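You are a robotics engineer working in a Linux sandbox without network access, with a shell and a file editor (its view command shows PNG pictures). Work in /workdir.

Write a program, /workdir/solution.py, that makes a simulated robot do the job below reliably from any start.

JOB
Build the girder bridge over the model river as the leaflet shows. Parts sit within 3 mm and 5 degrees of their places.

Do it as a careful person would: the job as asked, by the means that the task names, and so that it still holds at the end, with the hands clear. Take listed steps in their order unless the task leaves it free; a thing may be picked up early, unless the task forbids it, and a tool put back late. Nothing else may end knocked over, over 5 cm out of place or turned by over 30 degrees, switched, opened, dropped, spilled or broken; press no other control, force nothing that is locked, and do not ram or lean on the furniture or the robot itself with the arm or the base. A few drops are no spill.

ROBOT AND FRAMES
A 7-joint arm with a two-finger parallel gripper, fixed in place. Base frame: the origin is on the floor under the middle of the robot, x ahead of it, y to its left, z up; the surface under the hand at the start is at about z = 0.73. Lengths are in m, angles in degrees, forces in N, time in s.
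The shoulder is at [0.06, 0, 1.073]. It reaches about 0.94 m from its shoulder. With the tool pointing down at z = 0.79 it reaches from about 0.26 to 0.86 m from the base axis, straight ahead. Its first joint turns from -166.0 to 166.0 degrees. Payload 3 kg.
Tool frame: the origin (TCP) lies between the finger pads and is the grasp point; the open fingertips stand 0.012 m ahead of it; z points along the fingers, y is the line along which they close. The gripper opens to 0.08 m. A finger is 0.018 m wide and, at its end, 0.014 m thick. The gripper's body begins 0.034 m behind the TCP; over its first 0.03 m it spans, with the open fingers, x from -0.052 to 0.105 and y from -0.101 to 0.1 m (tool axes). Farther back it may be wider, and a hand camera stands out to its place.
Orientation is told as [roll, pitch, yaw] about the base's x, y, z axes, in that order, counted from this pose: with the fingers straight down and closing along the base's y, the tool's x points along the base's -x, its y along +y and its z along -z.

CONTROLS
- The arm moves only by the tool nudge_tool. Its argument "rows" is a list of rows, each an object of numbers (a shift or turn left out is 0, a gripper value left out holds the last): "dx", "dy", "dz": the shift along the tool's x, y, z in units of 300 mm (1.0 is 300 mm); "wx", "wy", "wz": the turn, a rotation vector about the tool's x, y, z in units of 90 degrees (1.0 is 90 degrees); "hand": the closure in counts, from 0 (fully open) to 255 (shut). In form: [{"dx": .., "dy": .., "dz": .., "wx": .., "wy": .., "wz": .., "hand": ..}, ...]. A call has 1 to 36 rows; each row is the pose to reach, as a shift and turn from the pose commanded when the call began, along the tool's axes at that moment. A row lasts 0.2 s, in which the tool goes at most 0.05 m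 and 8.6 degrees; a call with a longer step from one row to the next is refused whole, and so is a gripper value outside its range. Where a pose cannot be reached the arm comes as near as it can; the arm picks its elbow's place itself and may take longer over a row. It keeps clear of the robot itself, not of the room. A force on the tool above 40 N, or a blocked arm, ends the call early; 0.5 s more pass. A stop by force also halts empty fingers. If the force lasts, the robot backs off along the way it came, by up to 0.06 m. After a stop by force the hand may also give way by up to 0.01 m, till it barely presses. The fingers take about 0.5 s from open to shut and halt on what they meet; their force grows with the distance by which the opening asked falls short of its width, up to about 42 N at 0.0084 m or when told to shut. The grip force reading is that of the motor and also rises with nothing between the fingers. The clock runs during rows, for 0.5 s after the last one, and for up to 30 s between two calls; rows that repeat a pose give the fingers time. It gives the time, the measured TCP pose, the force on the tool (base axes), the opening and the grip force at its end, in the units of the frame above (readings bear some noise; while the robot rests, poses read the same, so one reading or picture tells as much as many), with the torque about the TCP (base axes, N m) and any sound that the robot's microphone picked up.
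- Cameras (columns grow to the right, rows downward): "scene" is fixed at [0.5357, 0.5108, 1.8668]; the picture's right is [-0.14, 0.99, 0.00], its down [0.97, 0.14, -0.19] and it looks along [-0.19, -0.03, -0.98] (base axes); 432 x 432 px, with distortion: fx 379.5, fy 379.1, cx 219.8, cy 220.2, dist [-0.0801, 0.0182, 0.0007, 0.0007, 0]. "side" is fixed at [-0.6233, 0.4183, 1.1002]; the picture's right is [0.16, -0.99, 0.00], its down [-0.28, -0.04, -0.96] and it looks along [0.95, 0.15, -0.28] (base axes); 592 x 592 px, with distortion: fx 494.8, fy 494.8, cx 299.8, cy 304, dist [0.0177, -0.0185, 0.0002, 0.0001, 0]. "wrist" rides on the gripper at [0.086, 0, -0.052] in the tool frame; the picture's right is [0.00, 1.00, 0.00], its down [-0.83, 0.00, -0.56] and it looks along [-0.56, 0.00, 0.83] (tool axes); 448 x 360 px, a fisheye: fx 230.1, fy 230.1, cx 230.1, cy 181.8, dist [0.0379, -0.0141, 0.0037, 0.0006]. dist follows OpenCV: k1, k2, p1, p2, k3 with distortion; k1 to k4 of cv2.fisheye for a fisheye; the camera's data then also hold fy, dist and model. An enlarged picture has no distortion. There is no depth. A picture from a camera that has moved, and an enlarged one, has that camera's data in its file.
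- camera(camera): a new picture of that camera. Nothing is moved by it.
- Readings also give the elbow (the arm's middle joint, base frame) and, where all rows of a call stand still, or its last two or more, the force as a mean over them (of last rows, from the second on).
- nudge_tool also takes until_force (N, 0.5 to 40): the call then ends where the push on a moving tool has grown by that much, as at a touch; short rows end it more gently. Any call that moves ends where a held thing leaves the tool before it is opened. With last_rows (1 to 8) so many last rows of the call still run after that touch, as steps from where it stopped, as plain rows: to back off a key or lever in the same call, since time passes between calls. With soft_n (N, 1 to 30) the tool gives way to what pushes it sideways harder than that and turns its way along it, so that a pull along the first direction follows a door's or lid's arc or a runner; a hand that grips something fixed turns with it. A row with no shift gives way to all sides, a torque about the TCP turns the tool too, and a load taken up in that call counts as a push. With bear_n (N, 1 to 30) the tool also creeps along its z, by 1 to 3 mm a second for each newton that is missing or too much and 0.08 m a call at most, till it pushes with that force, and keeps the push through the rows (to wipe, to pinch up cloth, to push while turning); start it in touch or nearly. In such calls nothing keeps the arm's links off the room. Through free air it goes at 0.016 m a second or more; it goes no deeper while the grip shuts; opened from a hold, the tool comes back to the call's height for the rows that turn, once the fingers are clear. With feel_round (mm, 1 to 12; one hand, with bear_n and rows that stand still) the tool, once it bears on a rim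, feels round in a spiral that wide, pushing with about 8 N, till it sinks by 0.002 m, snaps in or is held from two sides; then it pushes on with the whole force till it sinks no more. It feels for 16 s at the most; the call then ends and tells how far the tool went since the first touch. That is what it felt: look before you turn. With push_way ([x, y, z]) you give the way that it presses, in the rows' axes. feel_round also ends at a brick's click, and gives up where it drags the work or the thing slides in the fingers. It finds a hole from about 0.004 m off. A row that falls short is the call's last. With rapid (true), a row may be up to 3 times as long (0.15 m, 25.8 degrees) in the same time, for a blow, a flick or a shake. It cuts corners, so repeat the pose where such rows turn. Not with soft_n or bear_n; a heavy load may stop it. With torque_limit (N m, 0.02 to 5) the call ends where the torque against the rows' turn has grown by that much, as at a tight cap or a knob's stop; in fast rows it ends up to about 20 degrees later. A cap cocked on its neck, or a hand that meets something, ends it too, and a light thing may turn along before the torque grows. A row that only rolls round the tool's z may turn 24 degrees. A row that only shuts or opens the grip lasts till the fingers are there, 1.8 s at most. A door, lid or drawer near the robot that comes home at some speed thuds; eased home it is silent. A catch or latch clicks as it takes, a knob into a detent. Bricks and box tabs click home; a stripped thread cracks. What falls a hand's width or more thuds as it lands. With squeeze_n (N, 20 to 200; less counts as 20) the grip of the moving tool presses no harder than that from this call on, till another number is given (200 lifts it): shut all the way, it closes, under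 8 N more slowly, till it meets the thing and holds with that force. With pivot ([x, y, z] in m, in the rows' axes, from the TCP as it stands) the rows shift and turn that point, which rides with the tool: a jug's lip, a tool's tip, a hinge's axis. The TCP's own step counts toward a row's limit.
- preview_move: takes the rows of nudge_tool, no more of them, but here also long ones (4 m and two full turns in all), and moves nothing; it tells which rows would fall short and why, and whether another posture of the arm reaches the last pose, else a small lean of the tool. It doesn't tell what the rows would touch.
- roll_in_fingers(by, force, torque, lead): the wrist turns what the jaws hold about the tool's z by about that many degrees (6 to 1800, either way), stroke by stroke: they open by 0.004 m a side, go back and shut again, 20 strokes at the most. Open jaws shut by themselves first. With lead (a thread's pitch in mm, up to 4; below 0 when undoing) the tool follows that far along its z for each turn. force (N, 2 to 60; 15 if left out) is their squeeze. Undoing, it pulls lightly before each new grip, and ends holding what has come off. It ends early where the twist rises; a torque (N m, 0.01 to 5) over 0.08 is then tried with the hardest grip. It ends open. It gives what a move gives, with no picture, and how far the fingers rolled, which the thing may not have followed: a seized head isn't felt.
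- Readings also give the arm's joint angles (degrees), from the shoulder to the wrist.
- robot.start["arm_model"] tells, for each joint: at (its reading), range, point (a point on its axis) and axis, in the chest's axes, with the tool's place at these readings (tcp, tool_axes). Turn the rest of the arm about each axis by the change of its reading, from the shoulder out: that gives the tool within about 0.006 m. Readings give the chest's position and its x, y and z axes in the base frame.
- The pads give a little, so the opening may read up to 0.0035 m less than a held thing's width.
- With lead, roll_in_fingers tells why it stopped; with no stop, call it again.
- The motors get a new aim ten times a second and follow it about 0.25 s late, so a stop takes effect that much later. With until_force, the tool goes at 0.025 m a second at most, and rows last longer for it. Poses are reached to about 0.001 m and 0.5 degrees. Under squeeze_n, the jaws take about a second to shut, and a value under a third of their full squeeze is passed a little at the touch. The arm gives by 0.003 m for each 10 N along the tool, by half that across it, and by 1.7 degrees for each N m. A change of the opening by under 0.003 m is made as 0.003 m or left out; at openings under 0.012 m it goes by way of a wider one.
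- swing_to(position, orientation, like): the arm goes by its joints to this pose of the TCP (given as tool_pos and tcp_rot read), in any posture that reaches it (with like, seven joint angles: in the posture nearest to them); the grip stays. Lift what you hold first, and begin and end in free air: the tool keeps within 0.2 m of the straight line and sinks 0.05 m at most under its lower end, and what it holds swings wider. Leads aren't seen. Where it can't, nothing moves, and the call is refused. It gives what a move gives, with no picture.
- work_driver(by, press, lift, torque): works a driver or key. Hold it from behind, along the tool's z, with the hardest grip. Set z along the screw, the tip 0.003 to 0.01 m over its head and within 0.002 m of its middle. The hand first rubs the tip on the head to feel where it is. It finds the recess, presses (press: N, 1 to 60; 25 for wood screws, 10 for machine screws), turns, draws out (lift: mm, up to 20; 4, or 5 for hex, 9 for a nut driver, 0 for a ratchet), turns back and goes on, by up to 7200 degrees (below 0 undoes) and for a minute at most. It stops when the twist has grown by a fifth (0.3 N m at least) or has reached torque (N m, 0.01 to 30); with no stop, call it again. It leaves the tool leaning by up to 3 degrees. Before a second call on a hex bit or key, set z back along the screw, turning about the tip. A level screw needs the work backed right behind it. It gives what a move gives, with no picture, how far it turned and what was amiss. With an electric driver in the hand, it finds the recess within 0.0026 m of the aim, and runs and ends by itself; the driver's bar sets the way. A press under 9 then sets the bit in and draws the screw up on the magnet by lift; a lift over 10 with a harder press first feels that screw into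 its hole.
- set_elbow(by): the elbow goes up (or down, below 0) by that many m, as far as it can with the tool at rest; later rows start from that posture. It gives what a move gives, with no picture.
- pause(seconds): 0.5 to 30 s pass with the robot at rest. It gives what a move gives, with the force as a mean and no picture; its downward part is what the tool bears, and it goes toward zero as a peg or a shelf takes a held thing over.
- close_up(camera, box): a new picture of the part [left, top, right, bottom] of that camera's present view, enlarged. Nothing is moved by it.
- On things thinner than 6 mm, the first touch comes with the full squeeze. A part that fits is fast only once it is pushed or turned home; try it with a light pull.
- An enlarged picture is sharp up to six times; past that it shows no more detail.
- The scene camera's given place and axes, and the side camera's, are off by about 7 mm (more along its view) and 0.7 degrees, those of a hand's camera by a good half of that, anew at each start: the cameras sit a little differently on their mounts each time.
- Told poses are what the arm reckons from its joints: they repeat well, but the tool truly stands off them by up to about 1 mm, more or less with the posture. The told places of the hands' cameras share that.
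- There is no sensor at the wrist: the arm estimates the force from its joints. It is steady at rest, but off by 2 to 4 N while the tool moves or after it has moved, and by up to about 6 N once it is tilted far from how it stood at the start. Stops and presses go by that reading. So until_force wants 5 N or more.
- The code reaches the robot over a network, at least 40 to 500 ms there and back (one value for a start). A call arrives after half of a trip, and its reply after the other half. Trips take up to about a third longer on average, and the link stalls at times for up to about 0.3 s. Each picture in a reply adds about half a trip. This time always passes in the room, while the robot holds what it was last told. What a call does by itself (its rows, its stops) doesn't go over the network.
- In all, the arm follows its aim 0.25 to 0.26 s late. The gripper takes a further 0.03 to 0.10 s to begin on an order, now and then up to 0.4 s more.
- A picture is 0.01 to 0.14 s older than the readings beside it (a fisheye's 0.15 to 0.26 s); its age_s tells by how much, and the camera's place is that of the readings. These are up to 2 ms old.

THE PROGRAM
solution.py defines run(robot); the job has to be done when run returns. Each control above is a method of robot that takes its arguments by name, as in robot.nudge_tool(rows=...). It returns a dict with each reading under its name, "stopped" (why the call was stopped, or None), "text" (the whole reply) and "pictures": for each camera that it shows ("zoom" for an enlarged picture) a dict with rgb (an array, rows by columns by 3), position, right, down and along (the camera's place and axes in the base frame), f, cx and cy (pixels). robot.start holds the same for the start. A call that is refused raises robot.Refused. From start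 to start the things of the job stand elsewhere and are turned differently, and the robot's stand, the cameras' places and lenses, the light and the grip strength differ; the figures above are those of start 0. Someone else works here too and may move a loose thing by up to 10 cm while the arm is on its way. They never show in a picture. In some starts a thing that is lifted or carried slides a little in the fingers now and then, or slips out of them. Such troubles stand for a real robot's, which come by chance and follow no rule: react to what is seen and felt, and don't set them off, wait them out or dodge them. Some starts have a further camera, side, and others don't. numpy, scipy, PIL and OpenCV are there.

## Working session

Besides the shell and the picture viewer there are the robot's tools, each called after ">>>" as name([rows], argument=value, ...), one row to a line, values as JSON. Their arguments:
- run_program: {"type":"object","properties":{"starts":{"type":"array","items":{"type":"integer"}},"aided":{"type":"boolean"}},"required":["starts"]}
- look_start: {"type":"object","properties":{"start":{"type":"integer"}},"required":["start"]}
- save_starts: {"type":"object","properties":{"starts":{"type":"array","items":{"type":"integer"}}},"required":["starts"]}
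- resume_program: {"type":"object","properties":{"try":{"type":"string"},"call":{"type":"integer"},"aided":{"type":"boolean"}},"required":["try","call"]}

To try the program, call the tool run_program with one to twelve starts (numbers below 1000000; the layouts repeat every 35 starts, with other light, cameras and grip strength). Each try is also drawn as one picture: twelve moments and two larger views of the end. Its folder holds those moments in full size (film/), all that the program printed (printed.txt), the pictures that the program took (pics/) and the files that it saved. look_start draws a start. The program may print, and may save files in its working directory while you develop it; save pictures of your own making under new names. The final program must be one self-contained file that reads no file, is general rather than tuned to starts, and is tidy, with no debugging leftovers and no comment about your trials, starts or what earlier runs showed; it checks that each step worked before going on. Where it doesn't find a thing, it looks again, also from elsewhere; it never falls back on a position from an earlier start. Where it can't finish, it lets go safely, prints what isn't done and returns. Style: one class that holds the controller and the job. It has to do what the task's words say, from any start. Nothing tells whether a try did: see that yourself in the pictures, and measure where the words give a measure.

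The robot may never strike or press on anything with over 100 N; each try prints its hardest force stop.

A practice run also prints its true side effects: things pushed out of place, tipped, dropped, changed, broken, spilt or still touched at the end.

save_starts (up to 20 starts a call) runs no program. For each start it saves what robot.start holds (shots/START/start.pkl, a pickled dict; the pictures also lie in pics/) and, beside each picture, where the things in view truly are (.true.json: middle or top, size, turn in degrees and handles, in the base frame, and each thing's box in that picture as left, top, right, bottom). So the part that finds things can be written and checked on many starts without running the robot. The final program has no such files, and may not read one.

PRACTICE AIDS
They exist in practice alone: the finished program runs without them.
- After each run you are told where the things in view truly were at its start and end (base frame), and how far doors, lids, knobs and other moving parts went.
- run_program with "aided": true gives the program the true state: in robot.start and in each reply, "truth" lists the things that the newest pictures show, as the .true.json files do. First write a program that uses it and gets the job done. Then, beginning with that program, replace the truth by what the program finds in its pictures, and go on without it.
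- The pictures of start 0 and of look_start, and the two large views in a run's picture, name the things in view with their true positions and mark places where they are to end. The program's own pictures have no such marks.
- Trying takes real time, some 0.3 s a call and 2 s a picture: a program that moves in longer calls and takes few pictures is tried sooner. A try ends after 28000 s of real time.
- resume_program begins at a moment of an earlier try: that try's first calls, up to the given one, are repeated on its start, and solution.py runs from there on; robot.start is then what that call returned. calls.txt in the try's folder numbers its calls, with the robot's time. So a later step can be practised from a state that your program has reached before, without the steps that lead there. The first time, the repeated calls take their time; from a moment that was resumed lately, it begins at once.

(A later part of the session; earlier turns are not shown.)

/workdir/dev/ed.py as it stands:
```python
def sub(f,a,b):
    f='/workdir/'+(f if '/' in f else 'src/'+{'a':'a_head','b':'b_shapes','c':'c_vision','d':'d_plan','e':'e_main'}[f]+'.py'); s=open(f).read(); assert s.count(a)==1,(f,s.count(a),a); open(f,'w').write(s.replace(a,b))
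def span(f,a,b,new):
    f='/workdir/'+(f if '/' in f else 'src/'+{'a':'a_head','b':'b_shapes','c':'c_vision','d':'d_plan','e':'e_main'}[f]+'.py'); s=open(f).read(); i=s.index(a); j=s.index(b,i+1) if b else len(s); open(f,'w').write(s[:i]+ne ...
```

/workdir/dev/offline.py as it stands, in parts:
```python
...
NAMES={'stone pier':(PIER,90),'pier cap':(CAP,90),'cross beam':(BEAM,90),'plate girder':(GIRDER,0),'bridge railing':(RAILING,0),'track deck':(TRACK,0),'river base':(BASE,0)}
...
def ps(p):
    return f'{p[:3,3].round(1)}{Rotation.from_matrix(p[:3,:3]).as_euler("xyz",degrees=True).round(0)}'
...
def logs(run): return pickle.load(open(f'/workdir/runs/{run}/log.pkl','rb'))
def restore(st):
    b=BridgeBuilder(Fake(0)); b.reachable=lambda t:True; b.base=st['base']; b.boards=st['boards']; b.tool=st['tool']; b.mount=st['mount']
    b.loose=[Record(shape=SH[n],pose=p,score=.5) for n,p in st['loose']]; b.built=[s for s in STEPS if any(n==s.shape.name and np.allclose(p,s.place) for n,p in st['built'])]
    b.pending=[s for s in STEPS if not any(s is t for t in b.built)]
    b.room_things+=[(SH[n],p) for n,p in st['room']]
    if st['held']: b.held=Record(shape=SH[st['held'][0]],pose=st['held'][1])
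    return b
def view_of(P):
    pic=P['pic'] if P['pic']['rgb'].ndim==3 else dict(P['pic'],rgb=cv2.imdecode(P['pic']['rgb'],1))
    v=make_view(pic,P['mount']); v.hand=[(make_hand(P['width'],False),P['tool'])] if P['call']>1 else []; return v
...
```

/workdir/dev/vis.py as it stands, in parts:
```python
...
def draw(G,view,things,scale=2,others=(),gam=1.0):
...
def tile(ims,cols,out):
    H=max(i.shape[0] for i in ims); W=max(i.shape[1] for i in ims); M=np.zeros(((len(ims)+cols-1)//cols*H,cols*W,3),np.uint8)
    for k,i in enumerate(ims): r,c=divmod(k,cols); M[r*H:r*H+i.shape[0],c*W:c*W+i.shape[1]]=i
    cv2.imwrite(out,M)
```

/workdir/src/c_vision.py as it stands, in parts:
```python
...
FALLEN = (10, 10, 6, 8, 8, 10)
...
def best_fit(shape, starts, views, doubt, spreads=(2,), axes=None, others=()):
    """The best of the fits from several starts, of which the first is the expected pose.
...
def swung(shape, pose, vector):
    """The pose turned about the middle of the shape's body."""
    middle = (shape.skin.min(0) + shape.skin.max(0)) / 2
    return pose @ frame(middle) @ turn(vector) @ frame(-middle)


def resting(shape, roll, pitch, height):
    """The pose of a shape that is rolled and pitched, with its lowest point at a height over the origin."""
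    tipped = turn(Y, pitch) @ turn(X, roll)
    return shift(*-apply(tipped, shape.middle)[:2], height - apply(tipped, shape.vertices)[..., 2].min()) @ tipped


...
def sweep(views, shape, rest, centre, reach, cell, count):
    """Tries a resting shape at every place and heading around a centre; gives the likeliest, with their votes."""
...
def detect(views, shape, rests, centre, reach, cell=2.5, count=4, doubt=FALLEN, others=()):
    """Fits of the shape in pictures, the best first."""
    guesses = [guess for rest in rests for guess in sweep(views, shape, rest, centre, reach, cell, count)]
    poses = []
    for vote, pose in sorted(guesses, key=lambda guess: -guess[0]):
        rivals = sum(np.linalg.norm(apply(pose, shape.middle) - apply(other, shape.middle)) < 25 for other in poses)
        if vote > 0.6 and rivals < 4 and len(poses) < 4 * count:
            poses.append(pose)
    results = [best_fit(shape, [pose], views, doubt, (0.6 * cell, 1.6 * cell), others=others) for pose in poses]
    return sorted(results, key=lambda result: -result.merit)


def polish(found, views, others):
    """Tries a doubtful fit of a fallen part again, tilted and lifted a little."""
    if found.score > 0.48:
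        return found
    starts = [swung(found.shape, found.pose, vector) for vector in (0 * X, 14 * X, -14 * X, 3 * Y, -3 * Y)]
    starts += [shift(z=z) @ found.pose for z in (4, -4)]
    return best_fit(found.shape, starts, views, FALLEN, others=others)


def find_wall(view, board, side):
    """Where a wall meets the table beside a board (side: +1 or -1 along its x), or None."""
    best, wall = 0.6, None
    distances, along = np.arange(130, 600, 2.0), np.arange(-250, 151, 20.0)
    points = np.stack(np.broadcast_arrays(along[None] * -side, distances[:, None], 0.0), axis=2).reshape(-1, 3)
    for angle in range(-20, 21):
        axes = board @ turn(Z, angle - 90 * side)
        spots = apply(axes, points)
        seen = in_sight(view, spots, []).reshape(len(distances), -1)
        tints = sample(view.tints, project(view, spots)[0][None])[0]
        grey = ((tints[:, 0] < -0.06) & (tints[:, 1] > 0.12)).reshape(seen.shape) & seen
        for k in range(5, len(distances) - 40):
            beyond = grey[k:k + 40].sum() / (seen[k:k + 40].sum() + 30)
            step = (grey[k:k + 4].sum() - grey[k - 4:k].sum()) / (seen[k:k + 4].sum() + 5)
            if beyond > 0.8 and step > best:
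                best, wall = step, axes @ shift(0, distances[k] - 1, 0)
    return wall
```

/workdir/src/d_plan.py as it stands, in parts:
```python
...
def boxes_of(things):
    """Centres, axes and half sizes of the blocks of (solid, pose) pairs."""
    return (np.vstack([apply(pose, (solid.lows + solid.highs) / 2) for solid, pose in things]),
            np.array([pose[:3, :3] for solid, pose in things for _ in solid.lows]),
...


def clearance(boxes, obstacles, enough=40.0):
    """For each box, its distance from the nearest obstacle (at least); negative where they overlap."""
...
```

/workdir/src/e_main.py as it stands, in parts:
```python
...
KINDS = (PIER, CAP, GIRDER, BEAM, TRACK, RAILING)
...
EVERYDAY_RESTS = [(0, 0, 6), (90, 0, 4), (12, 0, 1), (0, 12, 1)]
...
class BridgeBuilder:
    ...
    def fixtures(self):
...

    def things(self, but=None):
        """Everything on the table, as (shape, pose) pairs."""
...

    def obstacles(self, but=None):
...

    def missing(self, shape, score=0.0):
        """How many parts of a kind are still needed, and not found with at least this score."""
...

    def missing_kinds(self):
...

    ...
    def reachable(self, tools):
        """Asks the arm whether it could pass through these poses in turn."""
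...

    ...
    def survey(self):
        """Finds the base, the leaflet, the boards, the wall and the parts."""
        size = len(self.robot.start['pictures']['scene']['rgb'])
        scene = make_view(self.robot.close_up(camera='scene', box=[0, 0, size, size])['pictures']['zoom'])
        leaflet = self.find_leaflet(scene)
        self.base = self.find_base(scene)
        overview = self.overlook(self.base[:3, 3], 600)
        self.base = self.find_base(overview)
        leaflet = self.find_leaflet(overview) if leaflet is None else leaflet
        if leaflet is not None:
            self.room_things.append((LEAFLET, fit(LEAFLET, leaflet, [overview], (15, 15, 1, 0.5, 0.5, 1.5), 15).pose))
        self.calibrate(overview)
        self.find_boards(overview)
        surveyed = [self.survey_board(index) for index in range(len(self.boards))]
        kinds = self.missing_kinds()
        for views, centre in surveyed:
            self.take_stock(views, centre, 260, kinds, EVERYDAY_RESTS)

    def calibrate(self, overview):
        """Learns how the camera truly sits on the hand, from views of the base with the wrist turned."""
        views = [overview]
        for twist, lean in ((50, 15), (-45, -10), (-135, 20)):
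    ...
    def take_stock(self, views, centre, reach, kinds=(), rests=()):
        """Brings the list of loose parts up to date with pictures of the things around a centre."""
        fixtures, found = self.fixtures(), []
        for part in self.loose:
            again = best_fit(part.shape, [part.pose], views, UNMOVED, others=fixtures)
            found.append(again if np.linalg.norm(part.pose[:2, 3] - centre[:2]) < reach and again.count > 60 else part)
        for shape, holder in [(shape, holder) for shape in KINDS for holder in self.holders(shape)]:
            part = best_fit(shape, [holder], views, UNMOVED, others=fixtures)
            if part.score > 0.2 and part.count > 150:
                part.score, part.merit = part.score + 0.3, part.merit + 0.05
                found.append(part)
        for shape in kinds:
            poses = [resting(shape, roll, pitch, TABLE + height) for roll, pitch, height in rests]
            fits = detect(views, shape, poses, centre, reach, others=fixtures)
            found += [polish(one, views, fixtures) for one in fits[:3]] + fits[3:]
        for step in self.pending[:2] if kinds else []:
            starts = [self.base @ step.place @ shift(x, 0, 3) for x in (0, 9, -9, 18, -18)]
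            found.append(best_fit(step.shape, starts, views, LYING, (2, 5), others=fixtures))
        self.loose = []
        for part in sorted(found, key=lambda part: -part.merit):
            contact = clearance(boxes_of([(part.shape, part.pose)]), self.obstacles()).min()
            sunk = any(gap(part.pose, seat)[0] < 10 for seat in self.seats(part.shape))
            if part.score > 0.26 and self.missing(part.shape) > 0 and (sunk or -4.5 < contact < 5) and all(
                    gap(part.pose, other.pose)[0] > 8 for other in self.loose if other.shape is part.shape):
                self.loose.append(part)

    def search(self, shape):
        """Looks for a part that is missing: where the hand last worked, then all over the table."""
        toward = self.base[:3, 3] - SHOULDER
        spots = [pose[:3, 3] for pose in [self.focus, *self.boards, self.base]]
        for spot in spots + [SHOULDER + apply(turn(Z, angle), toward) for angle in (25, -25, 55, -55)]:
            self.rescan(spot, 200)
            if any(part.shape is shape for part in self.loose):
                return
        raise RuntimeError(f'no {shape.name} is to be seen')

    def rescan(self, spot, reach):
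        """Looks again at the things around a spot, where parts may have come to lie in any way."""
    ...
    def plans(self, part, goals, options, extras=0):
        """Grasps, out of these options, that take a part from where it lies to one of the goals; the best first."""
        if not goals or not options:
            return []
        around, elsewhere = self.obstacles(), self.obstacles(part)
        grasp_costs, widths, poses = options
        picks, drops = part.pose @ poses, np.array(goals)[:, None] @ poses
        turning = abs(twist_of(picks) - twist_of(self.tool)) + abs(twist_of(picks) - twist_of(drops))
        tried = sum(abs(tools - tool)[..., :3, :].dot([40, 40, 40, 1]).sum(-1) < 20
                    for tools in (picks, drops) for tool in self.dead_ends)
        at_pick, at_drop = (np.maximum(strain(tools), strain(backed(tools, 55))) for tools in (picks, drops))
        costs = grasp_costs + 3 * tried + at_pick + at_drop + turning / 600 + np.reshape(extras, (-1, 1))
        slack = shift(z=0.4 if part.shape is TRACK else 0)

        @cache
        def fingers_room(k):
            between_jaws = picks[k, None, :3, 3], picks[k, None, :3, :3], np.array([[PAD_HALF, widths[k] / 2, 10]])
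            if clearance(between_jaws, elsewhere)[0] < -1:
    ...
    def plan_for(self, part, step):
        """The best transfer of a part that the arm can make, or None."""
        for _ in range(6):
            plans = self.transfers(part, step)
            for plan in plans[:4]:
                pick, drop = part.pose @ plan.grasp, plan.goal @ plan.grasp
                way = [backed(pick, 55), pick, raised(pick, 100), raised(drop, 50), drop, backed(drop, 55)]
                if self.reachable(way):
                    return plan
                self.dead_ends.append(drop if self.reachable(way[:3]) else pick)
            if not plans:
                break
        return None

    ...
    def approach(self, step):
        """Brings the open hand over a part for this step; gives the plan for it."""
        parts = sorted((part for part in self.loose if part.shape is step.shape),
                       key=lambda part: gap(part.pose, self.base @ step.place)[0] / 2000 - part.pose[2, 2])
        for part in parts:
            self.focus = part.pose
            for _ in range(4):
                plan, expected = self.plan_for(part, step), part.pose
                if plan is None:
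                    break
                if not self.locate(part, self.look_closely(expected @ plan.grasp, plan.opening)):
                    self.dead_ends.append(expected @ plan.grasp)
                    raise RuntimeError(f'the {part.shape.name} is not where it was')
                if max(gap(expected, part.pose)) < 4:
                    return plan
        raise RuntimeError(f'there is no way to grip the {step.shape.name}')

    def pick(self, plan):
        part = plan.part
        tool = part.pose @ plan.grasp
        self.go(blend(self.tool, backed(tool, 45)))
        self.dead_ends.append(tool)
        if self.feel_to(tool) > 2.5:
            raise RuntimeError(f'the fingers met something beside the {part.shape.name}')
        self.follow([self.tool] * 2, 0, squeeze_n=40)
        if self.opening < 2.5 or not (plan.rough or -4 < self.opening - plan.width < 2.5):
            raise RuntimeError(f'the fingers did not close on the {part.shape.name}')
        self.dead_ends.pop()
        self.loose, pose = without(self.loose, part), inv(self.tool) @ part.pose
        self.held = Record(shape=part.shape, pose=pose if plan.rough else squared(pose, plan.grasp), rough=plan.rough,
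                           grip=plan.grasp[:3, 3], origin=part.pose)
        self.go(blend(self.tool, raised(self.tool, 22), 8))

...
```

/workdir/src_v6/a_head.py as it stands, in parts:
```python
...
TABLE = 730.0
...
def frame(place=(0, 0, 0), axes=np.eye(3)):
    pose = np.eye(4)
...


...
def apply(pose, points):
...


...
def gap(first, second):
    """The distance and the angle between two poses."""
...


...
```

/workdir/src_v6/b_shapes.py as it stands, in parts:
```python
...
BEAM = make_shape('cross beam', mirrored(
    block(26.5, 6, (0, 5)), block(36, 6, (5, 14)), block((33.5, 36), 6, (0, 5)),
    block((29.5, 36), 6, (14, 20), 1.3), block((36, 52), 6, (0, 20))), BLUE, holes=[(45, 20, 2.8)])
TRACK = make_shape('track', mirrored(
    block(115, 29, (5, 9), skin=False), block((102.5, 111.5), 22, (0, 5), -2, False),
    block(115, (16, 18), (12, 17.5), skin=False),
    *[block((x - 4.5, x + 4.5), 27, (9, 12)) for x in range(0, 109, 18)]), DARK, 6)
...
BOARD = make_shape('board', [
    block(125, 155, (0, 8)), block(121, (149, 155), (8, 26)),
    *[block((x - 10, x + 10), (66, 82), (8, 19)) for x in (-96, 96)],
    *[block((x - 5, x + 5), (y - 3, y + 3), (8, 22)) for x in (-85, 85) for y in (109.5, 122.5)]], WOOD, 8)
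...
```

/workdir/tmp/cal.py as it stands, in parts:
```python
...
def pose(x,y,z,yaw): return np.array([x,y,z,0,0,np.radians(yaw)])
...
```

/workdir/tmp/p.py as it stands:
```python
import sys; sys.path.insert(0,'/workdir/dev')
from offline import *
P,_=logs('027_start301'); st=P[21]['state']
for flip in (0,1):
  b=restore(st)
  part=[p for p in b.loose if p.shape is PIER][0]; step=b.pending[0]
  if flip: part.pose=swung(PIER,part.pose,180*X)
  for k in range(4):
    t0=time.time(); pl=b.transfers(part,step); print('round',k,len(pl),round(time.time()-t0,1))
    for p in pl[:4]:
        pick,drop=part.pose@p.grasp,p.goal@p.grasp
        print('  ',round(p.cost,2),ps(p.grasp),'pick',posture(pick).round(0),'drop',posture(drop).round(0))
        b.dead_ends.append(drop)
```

```bash
cd /workdir && python - <<'EOF'
import sys; sys.path.insert(0,'/workdir/dev')
from ed import *
sub('e','''.sum(-1) < 20
                    for tools in (picks, drops) for tool in self.dead_ends)''','''.sum(-1) < radius
                    for tools in (picks, drops) for tool, radius in self.dead_ends)''')
sub('e','''self.dead_ends.append(drop if self.reachable(way[:3]) else pick)''','''self.dead_ends.append((drop if self.reachable(way[:3]) else pick, 45))''')
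sub('e','''self.dead_ends.append(expected @ plan.grasp)''','''self.dead_ends.append((expected @ plan.grasp, 20))''')
sub('e','''self.dead_ends.append(tool)''','''self.dead_ends.append((tool, 20))''')
EOF
sed -i 's/b.dead_ends.append(drop)/b.dead_ends.append((drop,45))/; s/for flip in (0,1)/for flip in (0,)/' tmp/p.py; python tmp/p.py; sed -n 396,470p runs/027_start314/log.txt | cut -c9-220 | grep -v " pic "
```

```text
round 0 3 3.1
   12.54 [-28.   11.1  23. ][90.  0. 40.] pick [651. 124. 758. -49. -30.  26.   0.] drop [275. 432. 798.  94. -50.   3.   0.]
   13.89 [-28.   10.9  23. ][90. -0. 45.] pick [651. 124. 758. -49. -34.  29.   0.] drop [275. 432. 798.  94. -45.   3.  -0.]
   14.93 [-28.   13.6  23. ][90.  0. 35.] pick [651. 124. 761. -49. -27.  23.  -0.] drop [272. 433. 798.  94. -55.   4.  -0.]
round 1 6 3.3
   14.32 [ 0.  18.2 23. ][90. -0. 50.] pick [637.  99. 766. -51. -39.  31.  -0.] drop [268. 435. 770.  94. -40.   3.  -0.]
   15.19 [ 0.  15.7 23. ][90. -0. 50.] pick [637.  99. 763. -51. -39.  31.  -0.] drop [271. 434. 770.  94. -40.   3.  -0.]
   17.2 [-28.   13.4  23. ][100.  -0.  45.] pick [651. 124. 761. -53. -41.  20.  -0.] drop [ 289.  444.  798. -173.   13.   44.   -0.]
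   17.5 [ 0.  17.9 23. ][90.  0. 55.] pick [637.  99. 765. -51. -43.  34.   0.] drop [269. 435. 770.  94. -35.   3.   0.]
round 2 22 3.9
   16.1 [-28.   13.6  23. ][95.  0. 40.] pick [651. 124. 761. -50. -34.  22.   0.] drop [273. 425. 798.  66. -47. -17.   0.]
   16.19 [-28.   15.9  23. ][100.  -0.  45.] pick [651. 124. 763. -53. -41.  20.  -0.] drop [270. 425. 798.  68. -45. -10.   0.]
   16.27 [-28.   16.1  23. ][100.   0.  40.] pick [651. 124. 763. -52. -37.  17.   0.] drop [270. 425. 798.  68. -49. -12.  -0.]
   16.42 [-28.   15.9  23. ][95.  0. 45.] pick [651. 124. 763. -51. -38.  25.   0.] drop [270. 425. 798.  66. -43. -15.  -0.]
round 3 4 4.1
   17.15 [ 0.  18.2 23. ][90. -0. 50.] pick [637.  99. 766. -51. -39.  31.  -0.] drop [268. 425. 770.  64. -36. -18.  -0.]
   18.07 [ 0.  15.7 23. ][90. -0. 50.] pick [637.  99. 763. -51. -39.  31.  -0.] drop [271. 425. 770.  64. -36. -18.  -0.]
   19.6 [ 0.  17.9 23. ][90.  0. 55.] pick [637.  99. 765. -51. -43.  34.   0.] drop [268. 425. 770.  64. -31. -15.  -0.]
   19.66 [ 0.  17.9 23. ][90.  0. 55.] pick [637.  99. 765. -51. -43.  34.   0.] drop [110. 679. 778.  10.  -6. -34.  -0.]
== rescan 9
  #297 nudge 8 [] t=408.2 [503.1 475 994.1] [0.0, -1.0, 47.2] e [0.4 -0.2 0.1 0.1 -0.1 -0.2] F [1 0 2] w 80.0 q [22 11 102 -5 56 3] 
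  #300 nudge 18 [] t=412.6 [479.8 538.7 990.8] [-0.4, 20.9, 146.6] e [0 -0.1 0.1 0.3 -0.1 0.1] F [-1 0 2] w 80.0 q [30 20 92 -34 65 -72] 
  base [0.2 -0.2 -0.3 0 0 0] m=0.57
  misfit cross beam 0.32 [-0.6 0.8 -0.3 1.5 0 0.2] [581.3 462.8 820.7][1.5 -0.1 -128.8] m=0.67/0.37 n=456
  misfit cross beam 0.49 [0.1 -1.5 -0.8 -2.5 0.2 -0.1] [429.8 584.5 820.3][-2.5 0.2 -129.2] m=0.67/0.37 n=456
  misfit cross beam 0.22 [-0.2 -0.2 -0.6 -0.7 0.2 -0.1] [530.5 503.3 820.4][-0.7 0.2 -129.1] m=0.60/0.27 n=402
  misfit cross beam inf [17.9 -2.4 -1.4 -9.4 -0.1 -1.1] [467.6 531 819.7][-9.4 -0.2 -130.1] m=0.25/-0.00 n=445
  loose cross beam [538.9 512.1 780.2][178.9 12.5 -128.8] 0.27
  ?? UNKNOWN beam [0.198, 0.746, 0.748] -165.0 0
  ?? UNKNOWN deck [0.788, 0.183, 0.743] 128.0 2
== complete cross beam 9
!! approach there is no way to grip the cross beam []
== recover 9
  #302 nudge 2 [] t=443.6 [479.8 538.7 990.8] [-0.4, 20.8, 146.6] e [0 -0.1 0.1 0.3 -0.2 0.1] F [-1 0 2] w 80.0 q [30 20 92 -34 65 -72] 
  #303 nudge 1 [] t=444.4 [479.8 538.7 990.8] [-0.4, 20.8, 146.6] e [0 -0.1 0.1 0.3 -0.2 0.1] F [-1 0 2] w 80.0 q [30 20 92 -34 65 -72] 
== rescan 9
  #305 nudge 18 [] t=448.6 [509.3 482 994.7] [-0.2, -1.1, 46.9] e [0.8 0 0.2 0 -0.2 0] F [1 1 2] w 80.0 q [23 12 99 -6 57 4] 
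  #308 nudge 18 [] t=453.0 [487.3 546.4 990.9] [0.2, 20.9, 147.0] e [0.3 1 0.1 0 -0.1 0] F [-1 0 2] w 80.0 q [32 21 88 -35 67 -73] 
  base [-0.1 0.2 0 0 0 0] m=0.56
  misfit cross beam 0.42 [-0.7 0.9 -0.6 1.4 0 0.2] [581.3 462.6 820.3][1.4 0 -128.8] m=0.65/0.34 n=451
  misfit cross beam 0.59 [0.1 -1.7 -1 -2.5 0.3 -0.2] [429.6 584.4 820][-2.5 0.3 -129.2] m=0.67/0.37 n=456
  misfit cross beam 0.31 [-0.3 -0.2 -0.8 -1 0.1 -0.1] [530.4 503.2 820.1][-1 0.1 -129.1] m=0.58/0.26 n=400
  misfit cross beam inf [18.6 -1.5 0.5 -7.1 -2.3 -0.3] [467.8 529.7 821.5][-7.1 -2.3 -129.2] m=0.20/-0.01 n=447
  ?? UNKNOWN beam [0.198, 0.746, 0.748] -165.0 0
  ?? UNKNOWN deck [0.788, 0.183, 0.743] 128.0 2
== complete cross beam 9
== search 9
== rescan 9
  #311 nudge 18 [] t=487.3 [509.7 483.2 994.4] [0.0, -1.1, 46.9] e [0.5 0.3 0 0 0 -0.1] F [0 0 1] w 80.0 q [23 13 99 -6 57 4] 
  #314 nudge 18 [] t=491.6 [487.3 546.3 990.6] [-0.2, 21.1, 146.8] e [-0.1 0.9 0 0.1 0 -0.1] F [1 0 2] w 80.0 q [32 19 89 -34 66 -73] 
  base [0.2 -0.1 0 0 0 0] m=0.55
  misfit cross beam 0.48 [-0.8 1 -0.8 1.4 0 0.1] [581.4 462.9 820.1][1.4 0 -128.8] m=0.64/0.33 n=450
  misfit cross beam 0.56 [0.2 -1.6 -0.9 -2.4 0.2 -0.2] [429.5 584.5 820.1][-2.4 0.2 -129.1] m=0.64/0.34 n=455
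  misfit cross beam 0.31 [-0.2 -0.3 -0.8 -1.4 0.2 -0.1] [530.2 503.5 820.1][-1.5 0.2 -129.1] m=0.57/0.25 n=401
  misfit cross beam inf [5.7 -0.9 3.6 -7.7 -2.7 -0.9] [476.3 539.5 824.6][-7.7 -2.8 -129.7] m=0.21/-0.01 n=452
  loose cross beam [537.2 510 776.2][178.4 12.2 -128.9] 0.28
  ?? UNKNOWN beam [0.198, 0.746, 0.748] -165.0 0
  ?? UNKNOWN deck [0.788, 0.183, 0.743] 128.0 2
== complete cross beam 9
!! approach there is no way to grip the cross beam []
== recover 9
  #316 nudge 2 [] t=522.7 [487.3 546.3 990.5] [-0.2, 21.1, 146.7] e [-0.1 0.9 0.1 0.1 0 0] F [1 0 2] w 80.0 q [32 19 89 -34 66 -73] 
  #317 nudge 1 [] t=523.4 [487.3 546.3 990.5] [-0.2, 21.1, 146.7] e [-0.1 0.9 0.1 0.1 0 0] F [1 0 2] w 80.0 q [32 19 89 -34 66 -73] 
== rescan 9
  #319 nudge 18 [] t=527.7 [508.5 480.8 995.2] [0.1, -1.0, 46.8] e [0.5 -0.1 -0.4 -0.1 0.1 0.1] F [0 1 1] w 80.0 q [23 12 100 -5 57 4] 
  #322 nudge 18 [] t=532.0 [485.2 544.9 990.4] [-0.2, 21.0, 146.9] e [-0.2 0.2 -0.1 0.1 -0.1 0] F [1 -1 3] w 80.0 q [31 20 89 -35 66 -73] 
  base [-0.1 -0.2 0.1 0 0 0] m=0.56
  misfit cross beam 0.34 [-0.7 0.8 -0.3 1.5 0.2 0.2] [581.4 463 820.7][1.4 0.2 -128.7] m=0.66/0.35 n=452
  misfit cross beam 0.52 [0.1 -1.6 -0.8 -2.6 0.3 -0.1] [429.7 584.6 820.3][-2.6 0.3 -129.1] m=0.68/0.37 n=455
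  misfit cross beam 0.21 [-0.2 -0.2 -0.6 -0.7 0.1 -0.1] [530.5 503.5 820.5][-0.7 0.1 -129] m=0.60/0.27 n=400
  misfit cross beam inf [-12.8 -1.4 -1 -7.7 -1.1 -0.4] [487.7 554.2 820.1][-7.7 -1.2 -129.2] m=0.21/-0.01 n=448
  loose cross beam [540.4 514.5 748.3][-1.6 6 -129] 0.29
  ?? UNKNOWN beam [0.198, 0.746, 0.748] -165.0 0
  ?? UNKNOWN deck [0.788, 0.183, 0.743] 128.0 2
== complete cross beam 9
!! approach there is no way to grip the cross beam []
== recover 9
  #324 nudge 2 [] t=563.0 [485.1 544.9 990.3] [-0.2, 21.0, 146.9] e [-0.3 0.3 -0.1 0.1 -0.1 0] F [1 -1 2] w 80.0 q [31 20 89 -35 66 -73] 
  #325 nudge 1 [] t=563.8 [485.2 544.9 990.3] [-0.2, 21.0, 146.9] e [-0.2 0.2 -0.1 0.1 -0.1 0] F [1 -1 3] w 80.0 q [31 20 89 -35 66 -73] 
== rescan 9
  #327 nudge 15 [] t=567.4 [220 640.5 994.1] [-0.3, -1.1, 75.9] e [0.4 0.4 0.2 0.2 -0.1 -0.1] F [1 0 2] w 80.0 q [25 24 99 -12 58 8] 
  #330 nudge 18 [] t=571.7 [170.1 685.2 991.1] [-0.2, 21.0, 175.7] e [0.1 0.4 -0.2 0.2 0.1 0] F [0 -1 2] w 80.0 q [34 32 88 -41 69 -70] 
  #331 set_e 0 ['by'] t=572.8 [169.8 685.5 991] [-0.2, 20.9, 175.7] e [0 0 0 0 0 0] F [1 0 1] w 80.0 q [32 21 88 -35 66 -73] 
  loose cross beam [197.2 744.8 737.9][0.5 0.1 105] 0.65
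```

```bash
cd /workdir && grep -n "loose\|fixed\|== \|!!\|UNKNOWN" runs/027_start314/log.txt | cut -c1-130 | awk 'NR<=45 || NR>=75'
```

```text
23:[  172]   loose girder [777.8 340.3 738.7][1.2 -0.2 -44.2] 0.91
24:[  172]   loose girder [316.1 760.1 738.3][0.8 -0.1 -46.5] 0.9
25:[  172]   loose cross beam [253.2 540 737.3][0 -0.4 -63.3] 0.63
26:[  172]   loose cross beam [604 209.8 736.4][-0.2 0.8 -134.1] 0.69
27:[  172]   loose cross beam [549.7 303.2 728.6][-1.1 0 42.9] 0.57
28:[  172]   loose pier [648.3 136.4 738.7][-0.5 -0.1 105.5] 0.56
29:[  172]   loose cap [512.4 222.5 737.3][-3.7 0.4 -60] 0.47
30:[  172]   loose pier [85.6 732.4 744.7][85.6 -0.4 -136] 0.55
31:[  172]   loose cap [150.5 615.2 739.9][-2.6 -1.4 -149.3] 0.32
32:[  172]   loose railing [748.7 309.3 738.7][-0.4 -0.2 -44.1] 0.73
33:[  172]   loose railing [285.6 730.8 738.4][-0.6 -0.1 -46.5] 0.62
34:[  172]   loose track [779.8 176.8 737.4][-0.9 -3 128.5] 0.31
35:[  172]   fixed leaflet [700.1 617.6 738.1][60 0 -32.5]
36:[  172]   fixed wall [897.5 54.2 729.9][0 0 -135.1]
37:[  172]   fixed board [231.3 679.7 729.6][-0.1 0 -46.4]
38:[  172]   fixed board [696.5 256.3 729.7][0 0 -44.1]
39:[  172] == complete pier 0
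77:[  298] == complete pier 1
95:[  355] == set_down 1
106:[  388] == complete pier 1
162:[  519] == complete cap 2
208:[  625] == complete cap 3
250:[  728] == complete girder 4
280:[  809] == complete girder 5
308:[  888] == complete cross beam 6
337:[  950] == complete cross beam 7
365:[ 1025] == complete cross beam 8
394:[ 1107] == complete cross beam 9
395:[ 1107] == search 9
396:[ 1107] == rescan 9
406:[ 1221]   loose cross beam [538.9 512.1 780.2][178.9 12.5 -128.8] 0.27
407:[ 1221]   ?? UNKNOWN beam [0.198, 0.746, 0.748] -165.0 0
408:[ 1221]   ?? UNKNOWN deck [0.788, 0.183, 0.743] 128.0 2
409:[ 1221] == complete cross beam 9
410:[ 1239] !! approach there is no way to grip the cross beam []
411:[ 1239] == recover 9
414:[ 1283] == rescan 9
424:[ 1409]   ?? UNKNOWN beam [0.198, 0.746, 0.748] -165.0 0
425:[ 1409]   ?? UNKNOWN deck [0.788, 0.183, 0.743] 128.0 2
426:[ 1409] == complete cross beam 9
427:[ 1409] == search 9
428:[ 1409] == rescan 9
438:[ 1561]   loose cross beam [537.2 510 776.2][178.4 12.2 -128.9] 0.28
439:[ 1561]   ?? UNKNOWN beam [0.198, 0.746, 0.748] -165.0 0
440:[ 1561]   ?? UNKNOWN deck [0.788, 0.183, 0.743] 128.0 2
```

```bash
cd /workdir && python - <<'EOF'
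import sys; sys.path.insert(0,'dev')
from offline import *
P,_=logs('027_start314')
print([(i,p['where']) for i,p in enumerate(P[:14])])
st=P[10]['state']
b=restore(st)
ims=[]
for i in (5,6,8,9):
    v=view_of(P[i]); T=[t for t in b.things() if t[0] is not BOARD]
    ims.append(draw(G,v,T,1,others=T))
tile(ims,4,'/workdir/tmp/a.png')
for t in P[6]['truth']+P[9]['truth']: print(t['name'],t['centre'],t['yaw'],t['tilt'])
EOF
```

```text
[(0, 'g'), (1, 'overlook'), (2, 'look'), (3, 'look'), (4, 'look'), (5, 'look'), (6, 'look'), (7, 'survey_board'), (8, 'look'), (9, 'look'), (10, 'survey_board'), (11, 'look_aside'), (12, 'look_closely'), (13, 'measure')]
river base [0.506, 0.525, 0.742] -40.0 0
stone pier [0.068, 0.753, 0.746] -46.0 90
pier cap [0.15, 0.617, 0.746] -60.0 0
plate girder [0.316, 0.76, 0.757] -47.0 0
cross beam [0.198, 0.746, 0.748] -165.0 0
cross beam [0.252, 0.54, 0.748] 26.0 0
bridge railing [0.286, 0.731, 0.758] -47.0 0
stone pier [0.647, 0.137, 0.765] 15.0 0
pier cap [0.512, 0.224, 0.746] -150.0 0
plate girder [0.777, 0.339, 0.757] -45.0 0
cross beam [0.603, 0.211, 0.748] -45.0 0
cross beam [0.549, 0.305, 0.74] -48.0 0
bridge railing [0.748, 0.31, 0.758] -45.0 0
track deck [0.788, 0.183, 0.743] 128.0 2
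bridge parts board [0.232, 0.68, 0.743] -47.0 0
river base [0.506, 0.525, 0.742] -40.0 0
stone pier [0.068, 0.753, 0.746] -46.0 90
pier cap [0.15, 0.617, 0.746] -60.0 0
plate girder [0.316, 0.76, 0.757] -47.0 0
cross beam [0.198, 0.746, 0.748] -165.0 0
cross beam [0.252, 0.54, 0.748] 26.0 0
bridge railing [0.286, 0.731, 0.758] -47.0 0
stone pier [0.647, 0.137, 0.765] 15.0 0
pier cap [0.512, 0.224, 0.746] -150.0 0
plate girder [0.777, 0.339, 0.757] -45.0 0
cross beam [0.603, 0.211, 0.748] -45.0 0
cross beam [0.549, 0.305, 0.74] -48.0 0
bridge railing [0.748, 0.31, 0.758] -45.0 0
track deck [0.788, 0.183, 0.743] 128.0 2
bridge deck board [0.696, 0.257, 0.743] -45.0 0
```

View /workdir/tmp/a.png

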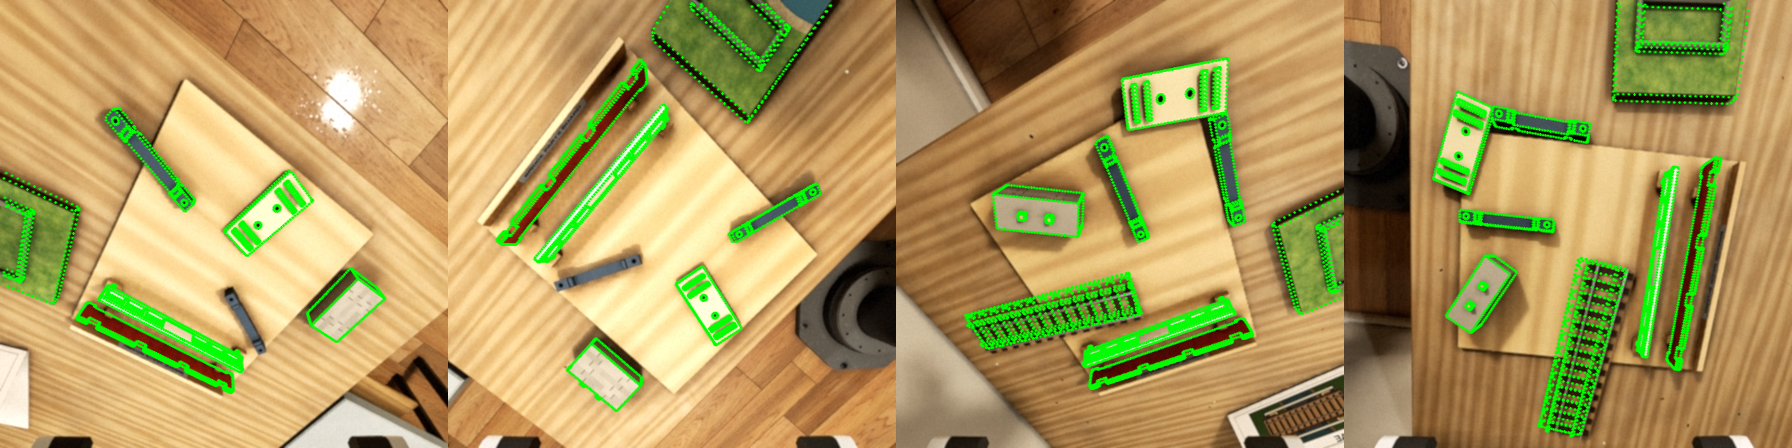

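```bash
cd /workdir && cat > tmp/p.py <<'EOF'
import sys; sys.path.insert(0,'/workdir/dev')
from offline import *
P,_=logs('027_start314')
b=restore(P[10]['state'])
for ids,k,shape in (((5,6),0,BEAM),((8,9),1,TRACK)):
    views=[view_of(P[i]) for i in ids]; centre=apply(b.boards[k],np.array([0,-30,0]))
    for r in EVERYDAY_RESTS:
        rest=resting(shape,r[0],r[1],TABLE+r[2])
        print(r,[(round(float(v),2),apply(p,shape.middle)[:2].round(0).tolist()) for v,p in sweep(views,shape,rest,centre,260,2.5,4)])
    for f in detect(views,shape,[resting(shape,r[0],r[1],TABLE+r[2]) for r in EVERYDAY_RESTS],centre,260,others=b.fixtures()):
        print(ps(f.pose),f'{f.match:.2f} {f.colour:.2f} {f.score:.2f} {f.merit:.3f}', round(clearance(boxes_of([(shape,f.pose)]),b.obstacles()).min(),1))
EOF
python tmp/p.py
```

```text
(0, 0, 6) [(1.61, [252.0, 541.0]), (1.48, [197.0, 744.0]), (1.16, [202.0, 729.0]), (1.16, [260.0, 526.0])]
(90, 0, 4) [(1.2, [257.0, 541.0]), (1.06, [195.0, 744.0]), (0.94, [250.0, 556.0]), (0.91, [267.0, 524.0])]
(12, 0, 1) [(1.59, [255.0, 539.0]), (1.57, [197.0, 746.0]), (1.25, [202.0, 731.0]), (1.24, [195.0, 764.0])]
(0, 12, 1) [(1.49, [255.0, 539.0]), (1.42, [197.0, 746.0]), (1.17, [200.0, 731.0]), (1.15, [247.0, 554.0])]
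[253.2 539.9 737. ][  0.   1. 117.] 0.63 1.00 0.63 0.308 -12.0
[253.2 539.9 737.1][  0.   1. 117.] 0.63 1.00 0.63 0.308 -12.0
[253.2 539.9 737.1][  0.   1. 117.] 0.63 1.00 0.63 0.307 -12.0
[197.2 747.  733.8][ -0.   5. 105.] 0.54 1.00 0.54 0.237 -8.5
[197.5 745.4 733.2][  0.   3. 105.] 0.56 1.00 0.56 0.217 -6.7
[197.6 745.2 733.6][ -0.   3. 105.] 0.56 1.00 0.56 0.213 -6.3
[193.5 762.6 734.6][  2.   2. -75.] 0.40 0.76 0.30 0.088 -5.4
[203.  731.4 730.6][  5.  -4. -75.] 0.40 0.75 0.30 0.084 -11.5
[248.1 536.8 739.3][ 79.   1. 116.] 0.38 0.71 0.27 0.061 -10.9
(0, 0, 6) [(1.27, [798.0, 192.0]), (1.22, [783.0, 180.0]), (1.15, [786.0, 205.0]), (1.11, [801.0, 170.0])]
(90, 0, 4) [(1.06, [778.0, 337.0]), (1.01, [788.0, 322.0]), (1.0, [801.0, 307.0]), (0.98, [768.0, 175.0])]
(12, 0, 1) [(1.3, [798.0, 195.0]), (1.27, [781.0, 177.0]), (1.18, [788.0, 207.0]), (1.13, [811.0, 180.0])]
(0, 12, 1) [(1.15, [786.0, 185.0]), (1.13, [776.0, 197.0]), (1.11, [783.0, 167.0]), (1.02, [758.0, 210.0])]
[785.1 179.8 734.2][  4.  -2. 125.] 0.42 0.69 0.29 0.107 -5.8
[800.1 190.9 732.2][  5.  -1. 128.] 0.37 0.74 0.27 0.077 -5.2
[778.  196.  752.2][ -4.  14. 127.] 0.39 0.57 0.22 0.075 -24.2
[800.6 191.7 733.6][-14.  -0. 134.] 0.36 0.79 0.28 0.069 -9.2
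[786.4 203.5 733.6][ -9.  -1. 133.] 0.36 0.71 0.25 0.064 -7.7
[788.9 205.2 732.7][  6.  -1. 128.] 0.35 0.70 0.25 0.061 -5.2
[811.9 177.1 731.1][  5.  -1. 128.] 0.36 0.58 0.21 0.059 -6.0
[780.7 177.4 736.4][  5.   3. -52.] 0.32 0.94 0.30 0.053 -5.5
[762.5 207.4 748.2][  2.  11. 122.] 0.32 0.38 0.12 0.030 -19.1
[780.6 169.2 754.3][ -3.  11. -50.] 0.29 0.47 0.14 0.020 -11.8
[783.5 345.3 764.5][ 89.   0. -44.] 0.26 0.03 0.01 0.002 -5.5
[782.6 311.6 769.6][ 90.  -3. 138.] 0.27 -0.01 -0.00 0.002 -7.1
[790.1 301.1 768.4][ 93.  -3. 137.] 0.26 -0.03 -0.01 0.001 -3.6
```

```bash
cd /workdir && cat > dev/surv.py <<'EOF'
"""replays the survey's stock taking on logged pictures: surv.py [logged] runs..."""
import sys,glob; sys.path.insert(0,'/workdir/dev')
from offline import *
logged=sys.argv[1]=='logged'
for run in sys.argv[1+logged:]:
    try: P,_=logs(run)
    except Exception: continue
    w=[i for i,p in enumerate(P) if p['where']=='survey_board']
    if len(w)!=2 or not P[w[0]]['truth'] or 'state' not in P[w[1]]: continue
    b=restore(P[w[1]]['state']); t0=time.time()
    if not logged:
        b.loose=[]; S=[([view_of(P[i-2]),view_of(P[i-1])],apply(b.boards[k],np.array([0,-30,0]))) for k,i in enumerate(w)]
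        for v,c in S: b.take_stock(v,c,260)
        kinds=b.missing_kinds()
        for v,c in S: b.take_stock(v,c,260,kinds,EVERYDAY_RESTS)
    T={tuple(t['centre']):t for i in w for k in (0,1,2) for t in P[i-k]['truth'] if t['name'] in NAMES and t['name']!='river base'}
    out=[]
    for c,t in T.items():
        d=min([np.linalg.norm(apply(p.pose,p.shape.middle)-np.multiply(c,1000)) for p in b.loose if p.shape is NAMES[t['name']][0]]+[99])
        if d>4: out.append(f"{t['name'].split()[1]}:{min(d,99):.0f}/t{t['tilt']}")
    print(run,len(T),len(b.loose),' '.join(out),'' if logged else f'{time.time()-t0:.0f}s',flush=True)
EOF
ls runs | grep -E "^0(1[5-9]|2)" | tr '\n' ' '; echo; python dev/surv.py logged $(ls runs | grep -E "^0(1[5-9]|2)")
```

```text
015_start108 015_start109 015_start112 015_start114 015_start116 015_start119 016_start109 016_start116 016_start119 017_start124 017_start126 017_start131 017_start132 017_start136 017_start140 017_start143 018_start143 019_start143 020_start143 021_start126 021_start136 021_start140 021_start143 021_start167 021_start174 022_start175 022_start189 022_start194 022_start196 022_start202 022_start209 023_start175 023_start189 023_start194 023_start196 023_start202 023_start209 024_start211 024_start215 024_start219 024_start222 024_start230 024_start235 025_start243 025_start250 025_start262 025_start275 026_start250 027_start280 027_start283 027_start289 027_start301 027_start304 027_start307 027_start311 027_start314 
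015_start108 13 13  
015_start109 13 12 cap:99/t0 
015_start112 13 13  
015_start114 13 13  
015_start116 13 13 cap:9/t0 
015_start119 13 13  
016_start109 13 12 cap:99/t0 
016_start116 13 13  
016_start119 13 13  
017_start124 13 13  
017_start126 13 13  
017_start131 13 13  
017_start132 13 13  
017_start136 13 13  
017_start140 13 13 pier:7/t90 
017_start143 13 13  
021_start126 13 13  
021_start136 13 13 beam:4/t90 
021_start140 13 13  
021_start143 13 13  
021_start167 13 13  
021_start174 13 13  
022_start175 13 12 cap:99/t0 girder:4/t0 
022_start189 13 13  
022_start194 13 13  
022_start196 13 13  
022_start202 13 13  
022_start209 13 13  
023_start175 13 13  
023_start189 13 13  
023_start194 13 13  
023_start196 13 13  
023_start202 13 13  
023_start209 13 13  
024_start211 13 13 beam:6/t0 
024_start215 13 12 cap:99/t0 
024_start219 13 13  
024_start222 13 13  
024_start230 13 13  
024_start235 13 13  
025_start243 13 13  
025_start250 13 13  
025_start262 13 13  
025_start275 13 13  
027_start280 13 13  
027_start283 13 13  
027_start289 13 13  
027_start301 13 13 pier:8/t90 
027_start304 13 13  
027_start307 13 13 pier:9/t90 
027_start311 13 13 beam:19/t90 
027_start314 13 12 beam:99/t0 deck:11/t2 
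```

```bash
cd /workdir && python - <<'EOF'
import sys; sys.path.insert(0,'/workdir/dev')
from ed import *
sub('c','''    results = [best_fit(shape, [pose], views, doubt, (0.6 * cell, 1.6 * cell), others=others) for pose in poses]
    return sorted(results, key=lambda result: -result.merit)
''','''    results = [best_fit(shape, [pose], views, doubt, (0.6 * cell, 1.6 * cell), others=others) for pose in poses]
    results.sort(key=lambda result: -result.merit)
    return [one for k, one in enumerate(results) if all(max(gap(one.pose, better.pose)) > 3 for better in results[:k])]
''')
span('c','def polish(','def find_wall','''def polish(found, views, others):
    """Tries a fit that is doubtful, or sunk into something, again: tilted and shifted a little."""
    if found.score > 0.48 and clearance(boxes_of([(found.shape, found.pose)]), boxes_of(others)).min() > -3:
        return found
    starts = [swung(found.shape, found.pose, vector) for vector in (0 * X, 14 * X, -14 * X, 3 * Y, -3 * Y)]
    aside = np.cross(Z, found.pose[:3, 0])
    starts += [frame(step) @ found.pose for step in (4 * Z, -4 * Z, 2 * Z + 7 * aside, 2 * Z - 7 * aside)]
    return best_fit(found.shape, starts, views, FALLEN, others=others)


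''')
sub('e','''            found += [polish(one, views, fixtures) for one in fits[:3]] + fits[3:]''','''            found += [polish(one, views, fixtures) for one in fits[:3]] + fits[3:]''')
sub('e','''            self.take_stock(views, centre, 260, kinds, EVERYDAY_RESTS)
''','''            self.take_stock(views, centre, 260, kinds, EVERYDAY_RESTS)
        for _, centre in surveyed:
            if any(self.missing(shape, 0.3) > 0 for shape in KINDS):
                self.rescan(centre, 200)
''')
sub('e','''[self.focus, *self.boards, self.base]]''','''[*self.boards, self.base, self.focus]]''')
EOF
grep -n "def overlap" -A2 src/d_plan.py; grep -n "overlap(" src/*.py
(python dev/surv.py 027_start314 027_start311 015_start109 024_start215 027_start280 > tmp/s1.txt &  python dev/surv.py 027_start301 022_start175 015_start116 024_start211 027_start307 > tmp/s2.txt; wait); cat tmp/s1.txt tmp/s2.txt
```

```text
55:def overlap(first, second):
56-    return -clearance(boxes_of([first]), boxes_of([second])).min()
57-
src/d_plan.py:55:def overlap(first, second):
027_start314 13 12 pier:8/t90 beam:99/t0 deck:16/t2 34s
027_start311 13 12 beam:99/t90 28s
015_start109 13 12 cap:99/t0 33s
024_start215 13 13  29s
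027_start280 13 13  21s
027_start301 13 13  26s
022_start175 13 12 cap:99/t0 girder:4/t0 28s
015_start116 13 12 cap:99/t0 26s
024_start211 13 13  26s
027_start307 13 13 pier:9/t90 29s
```

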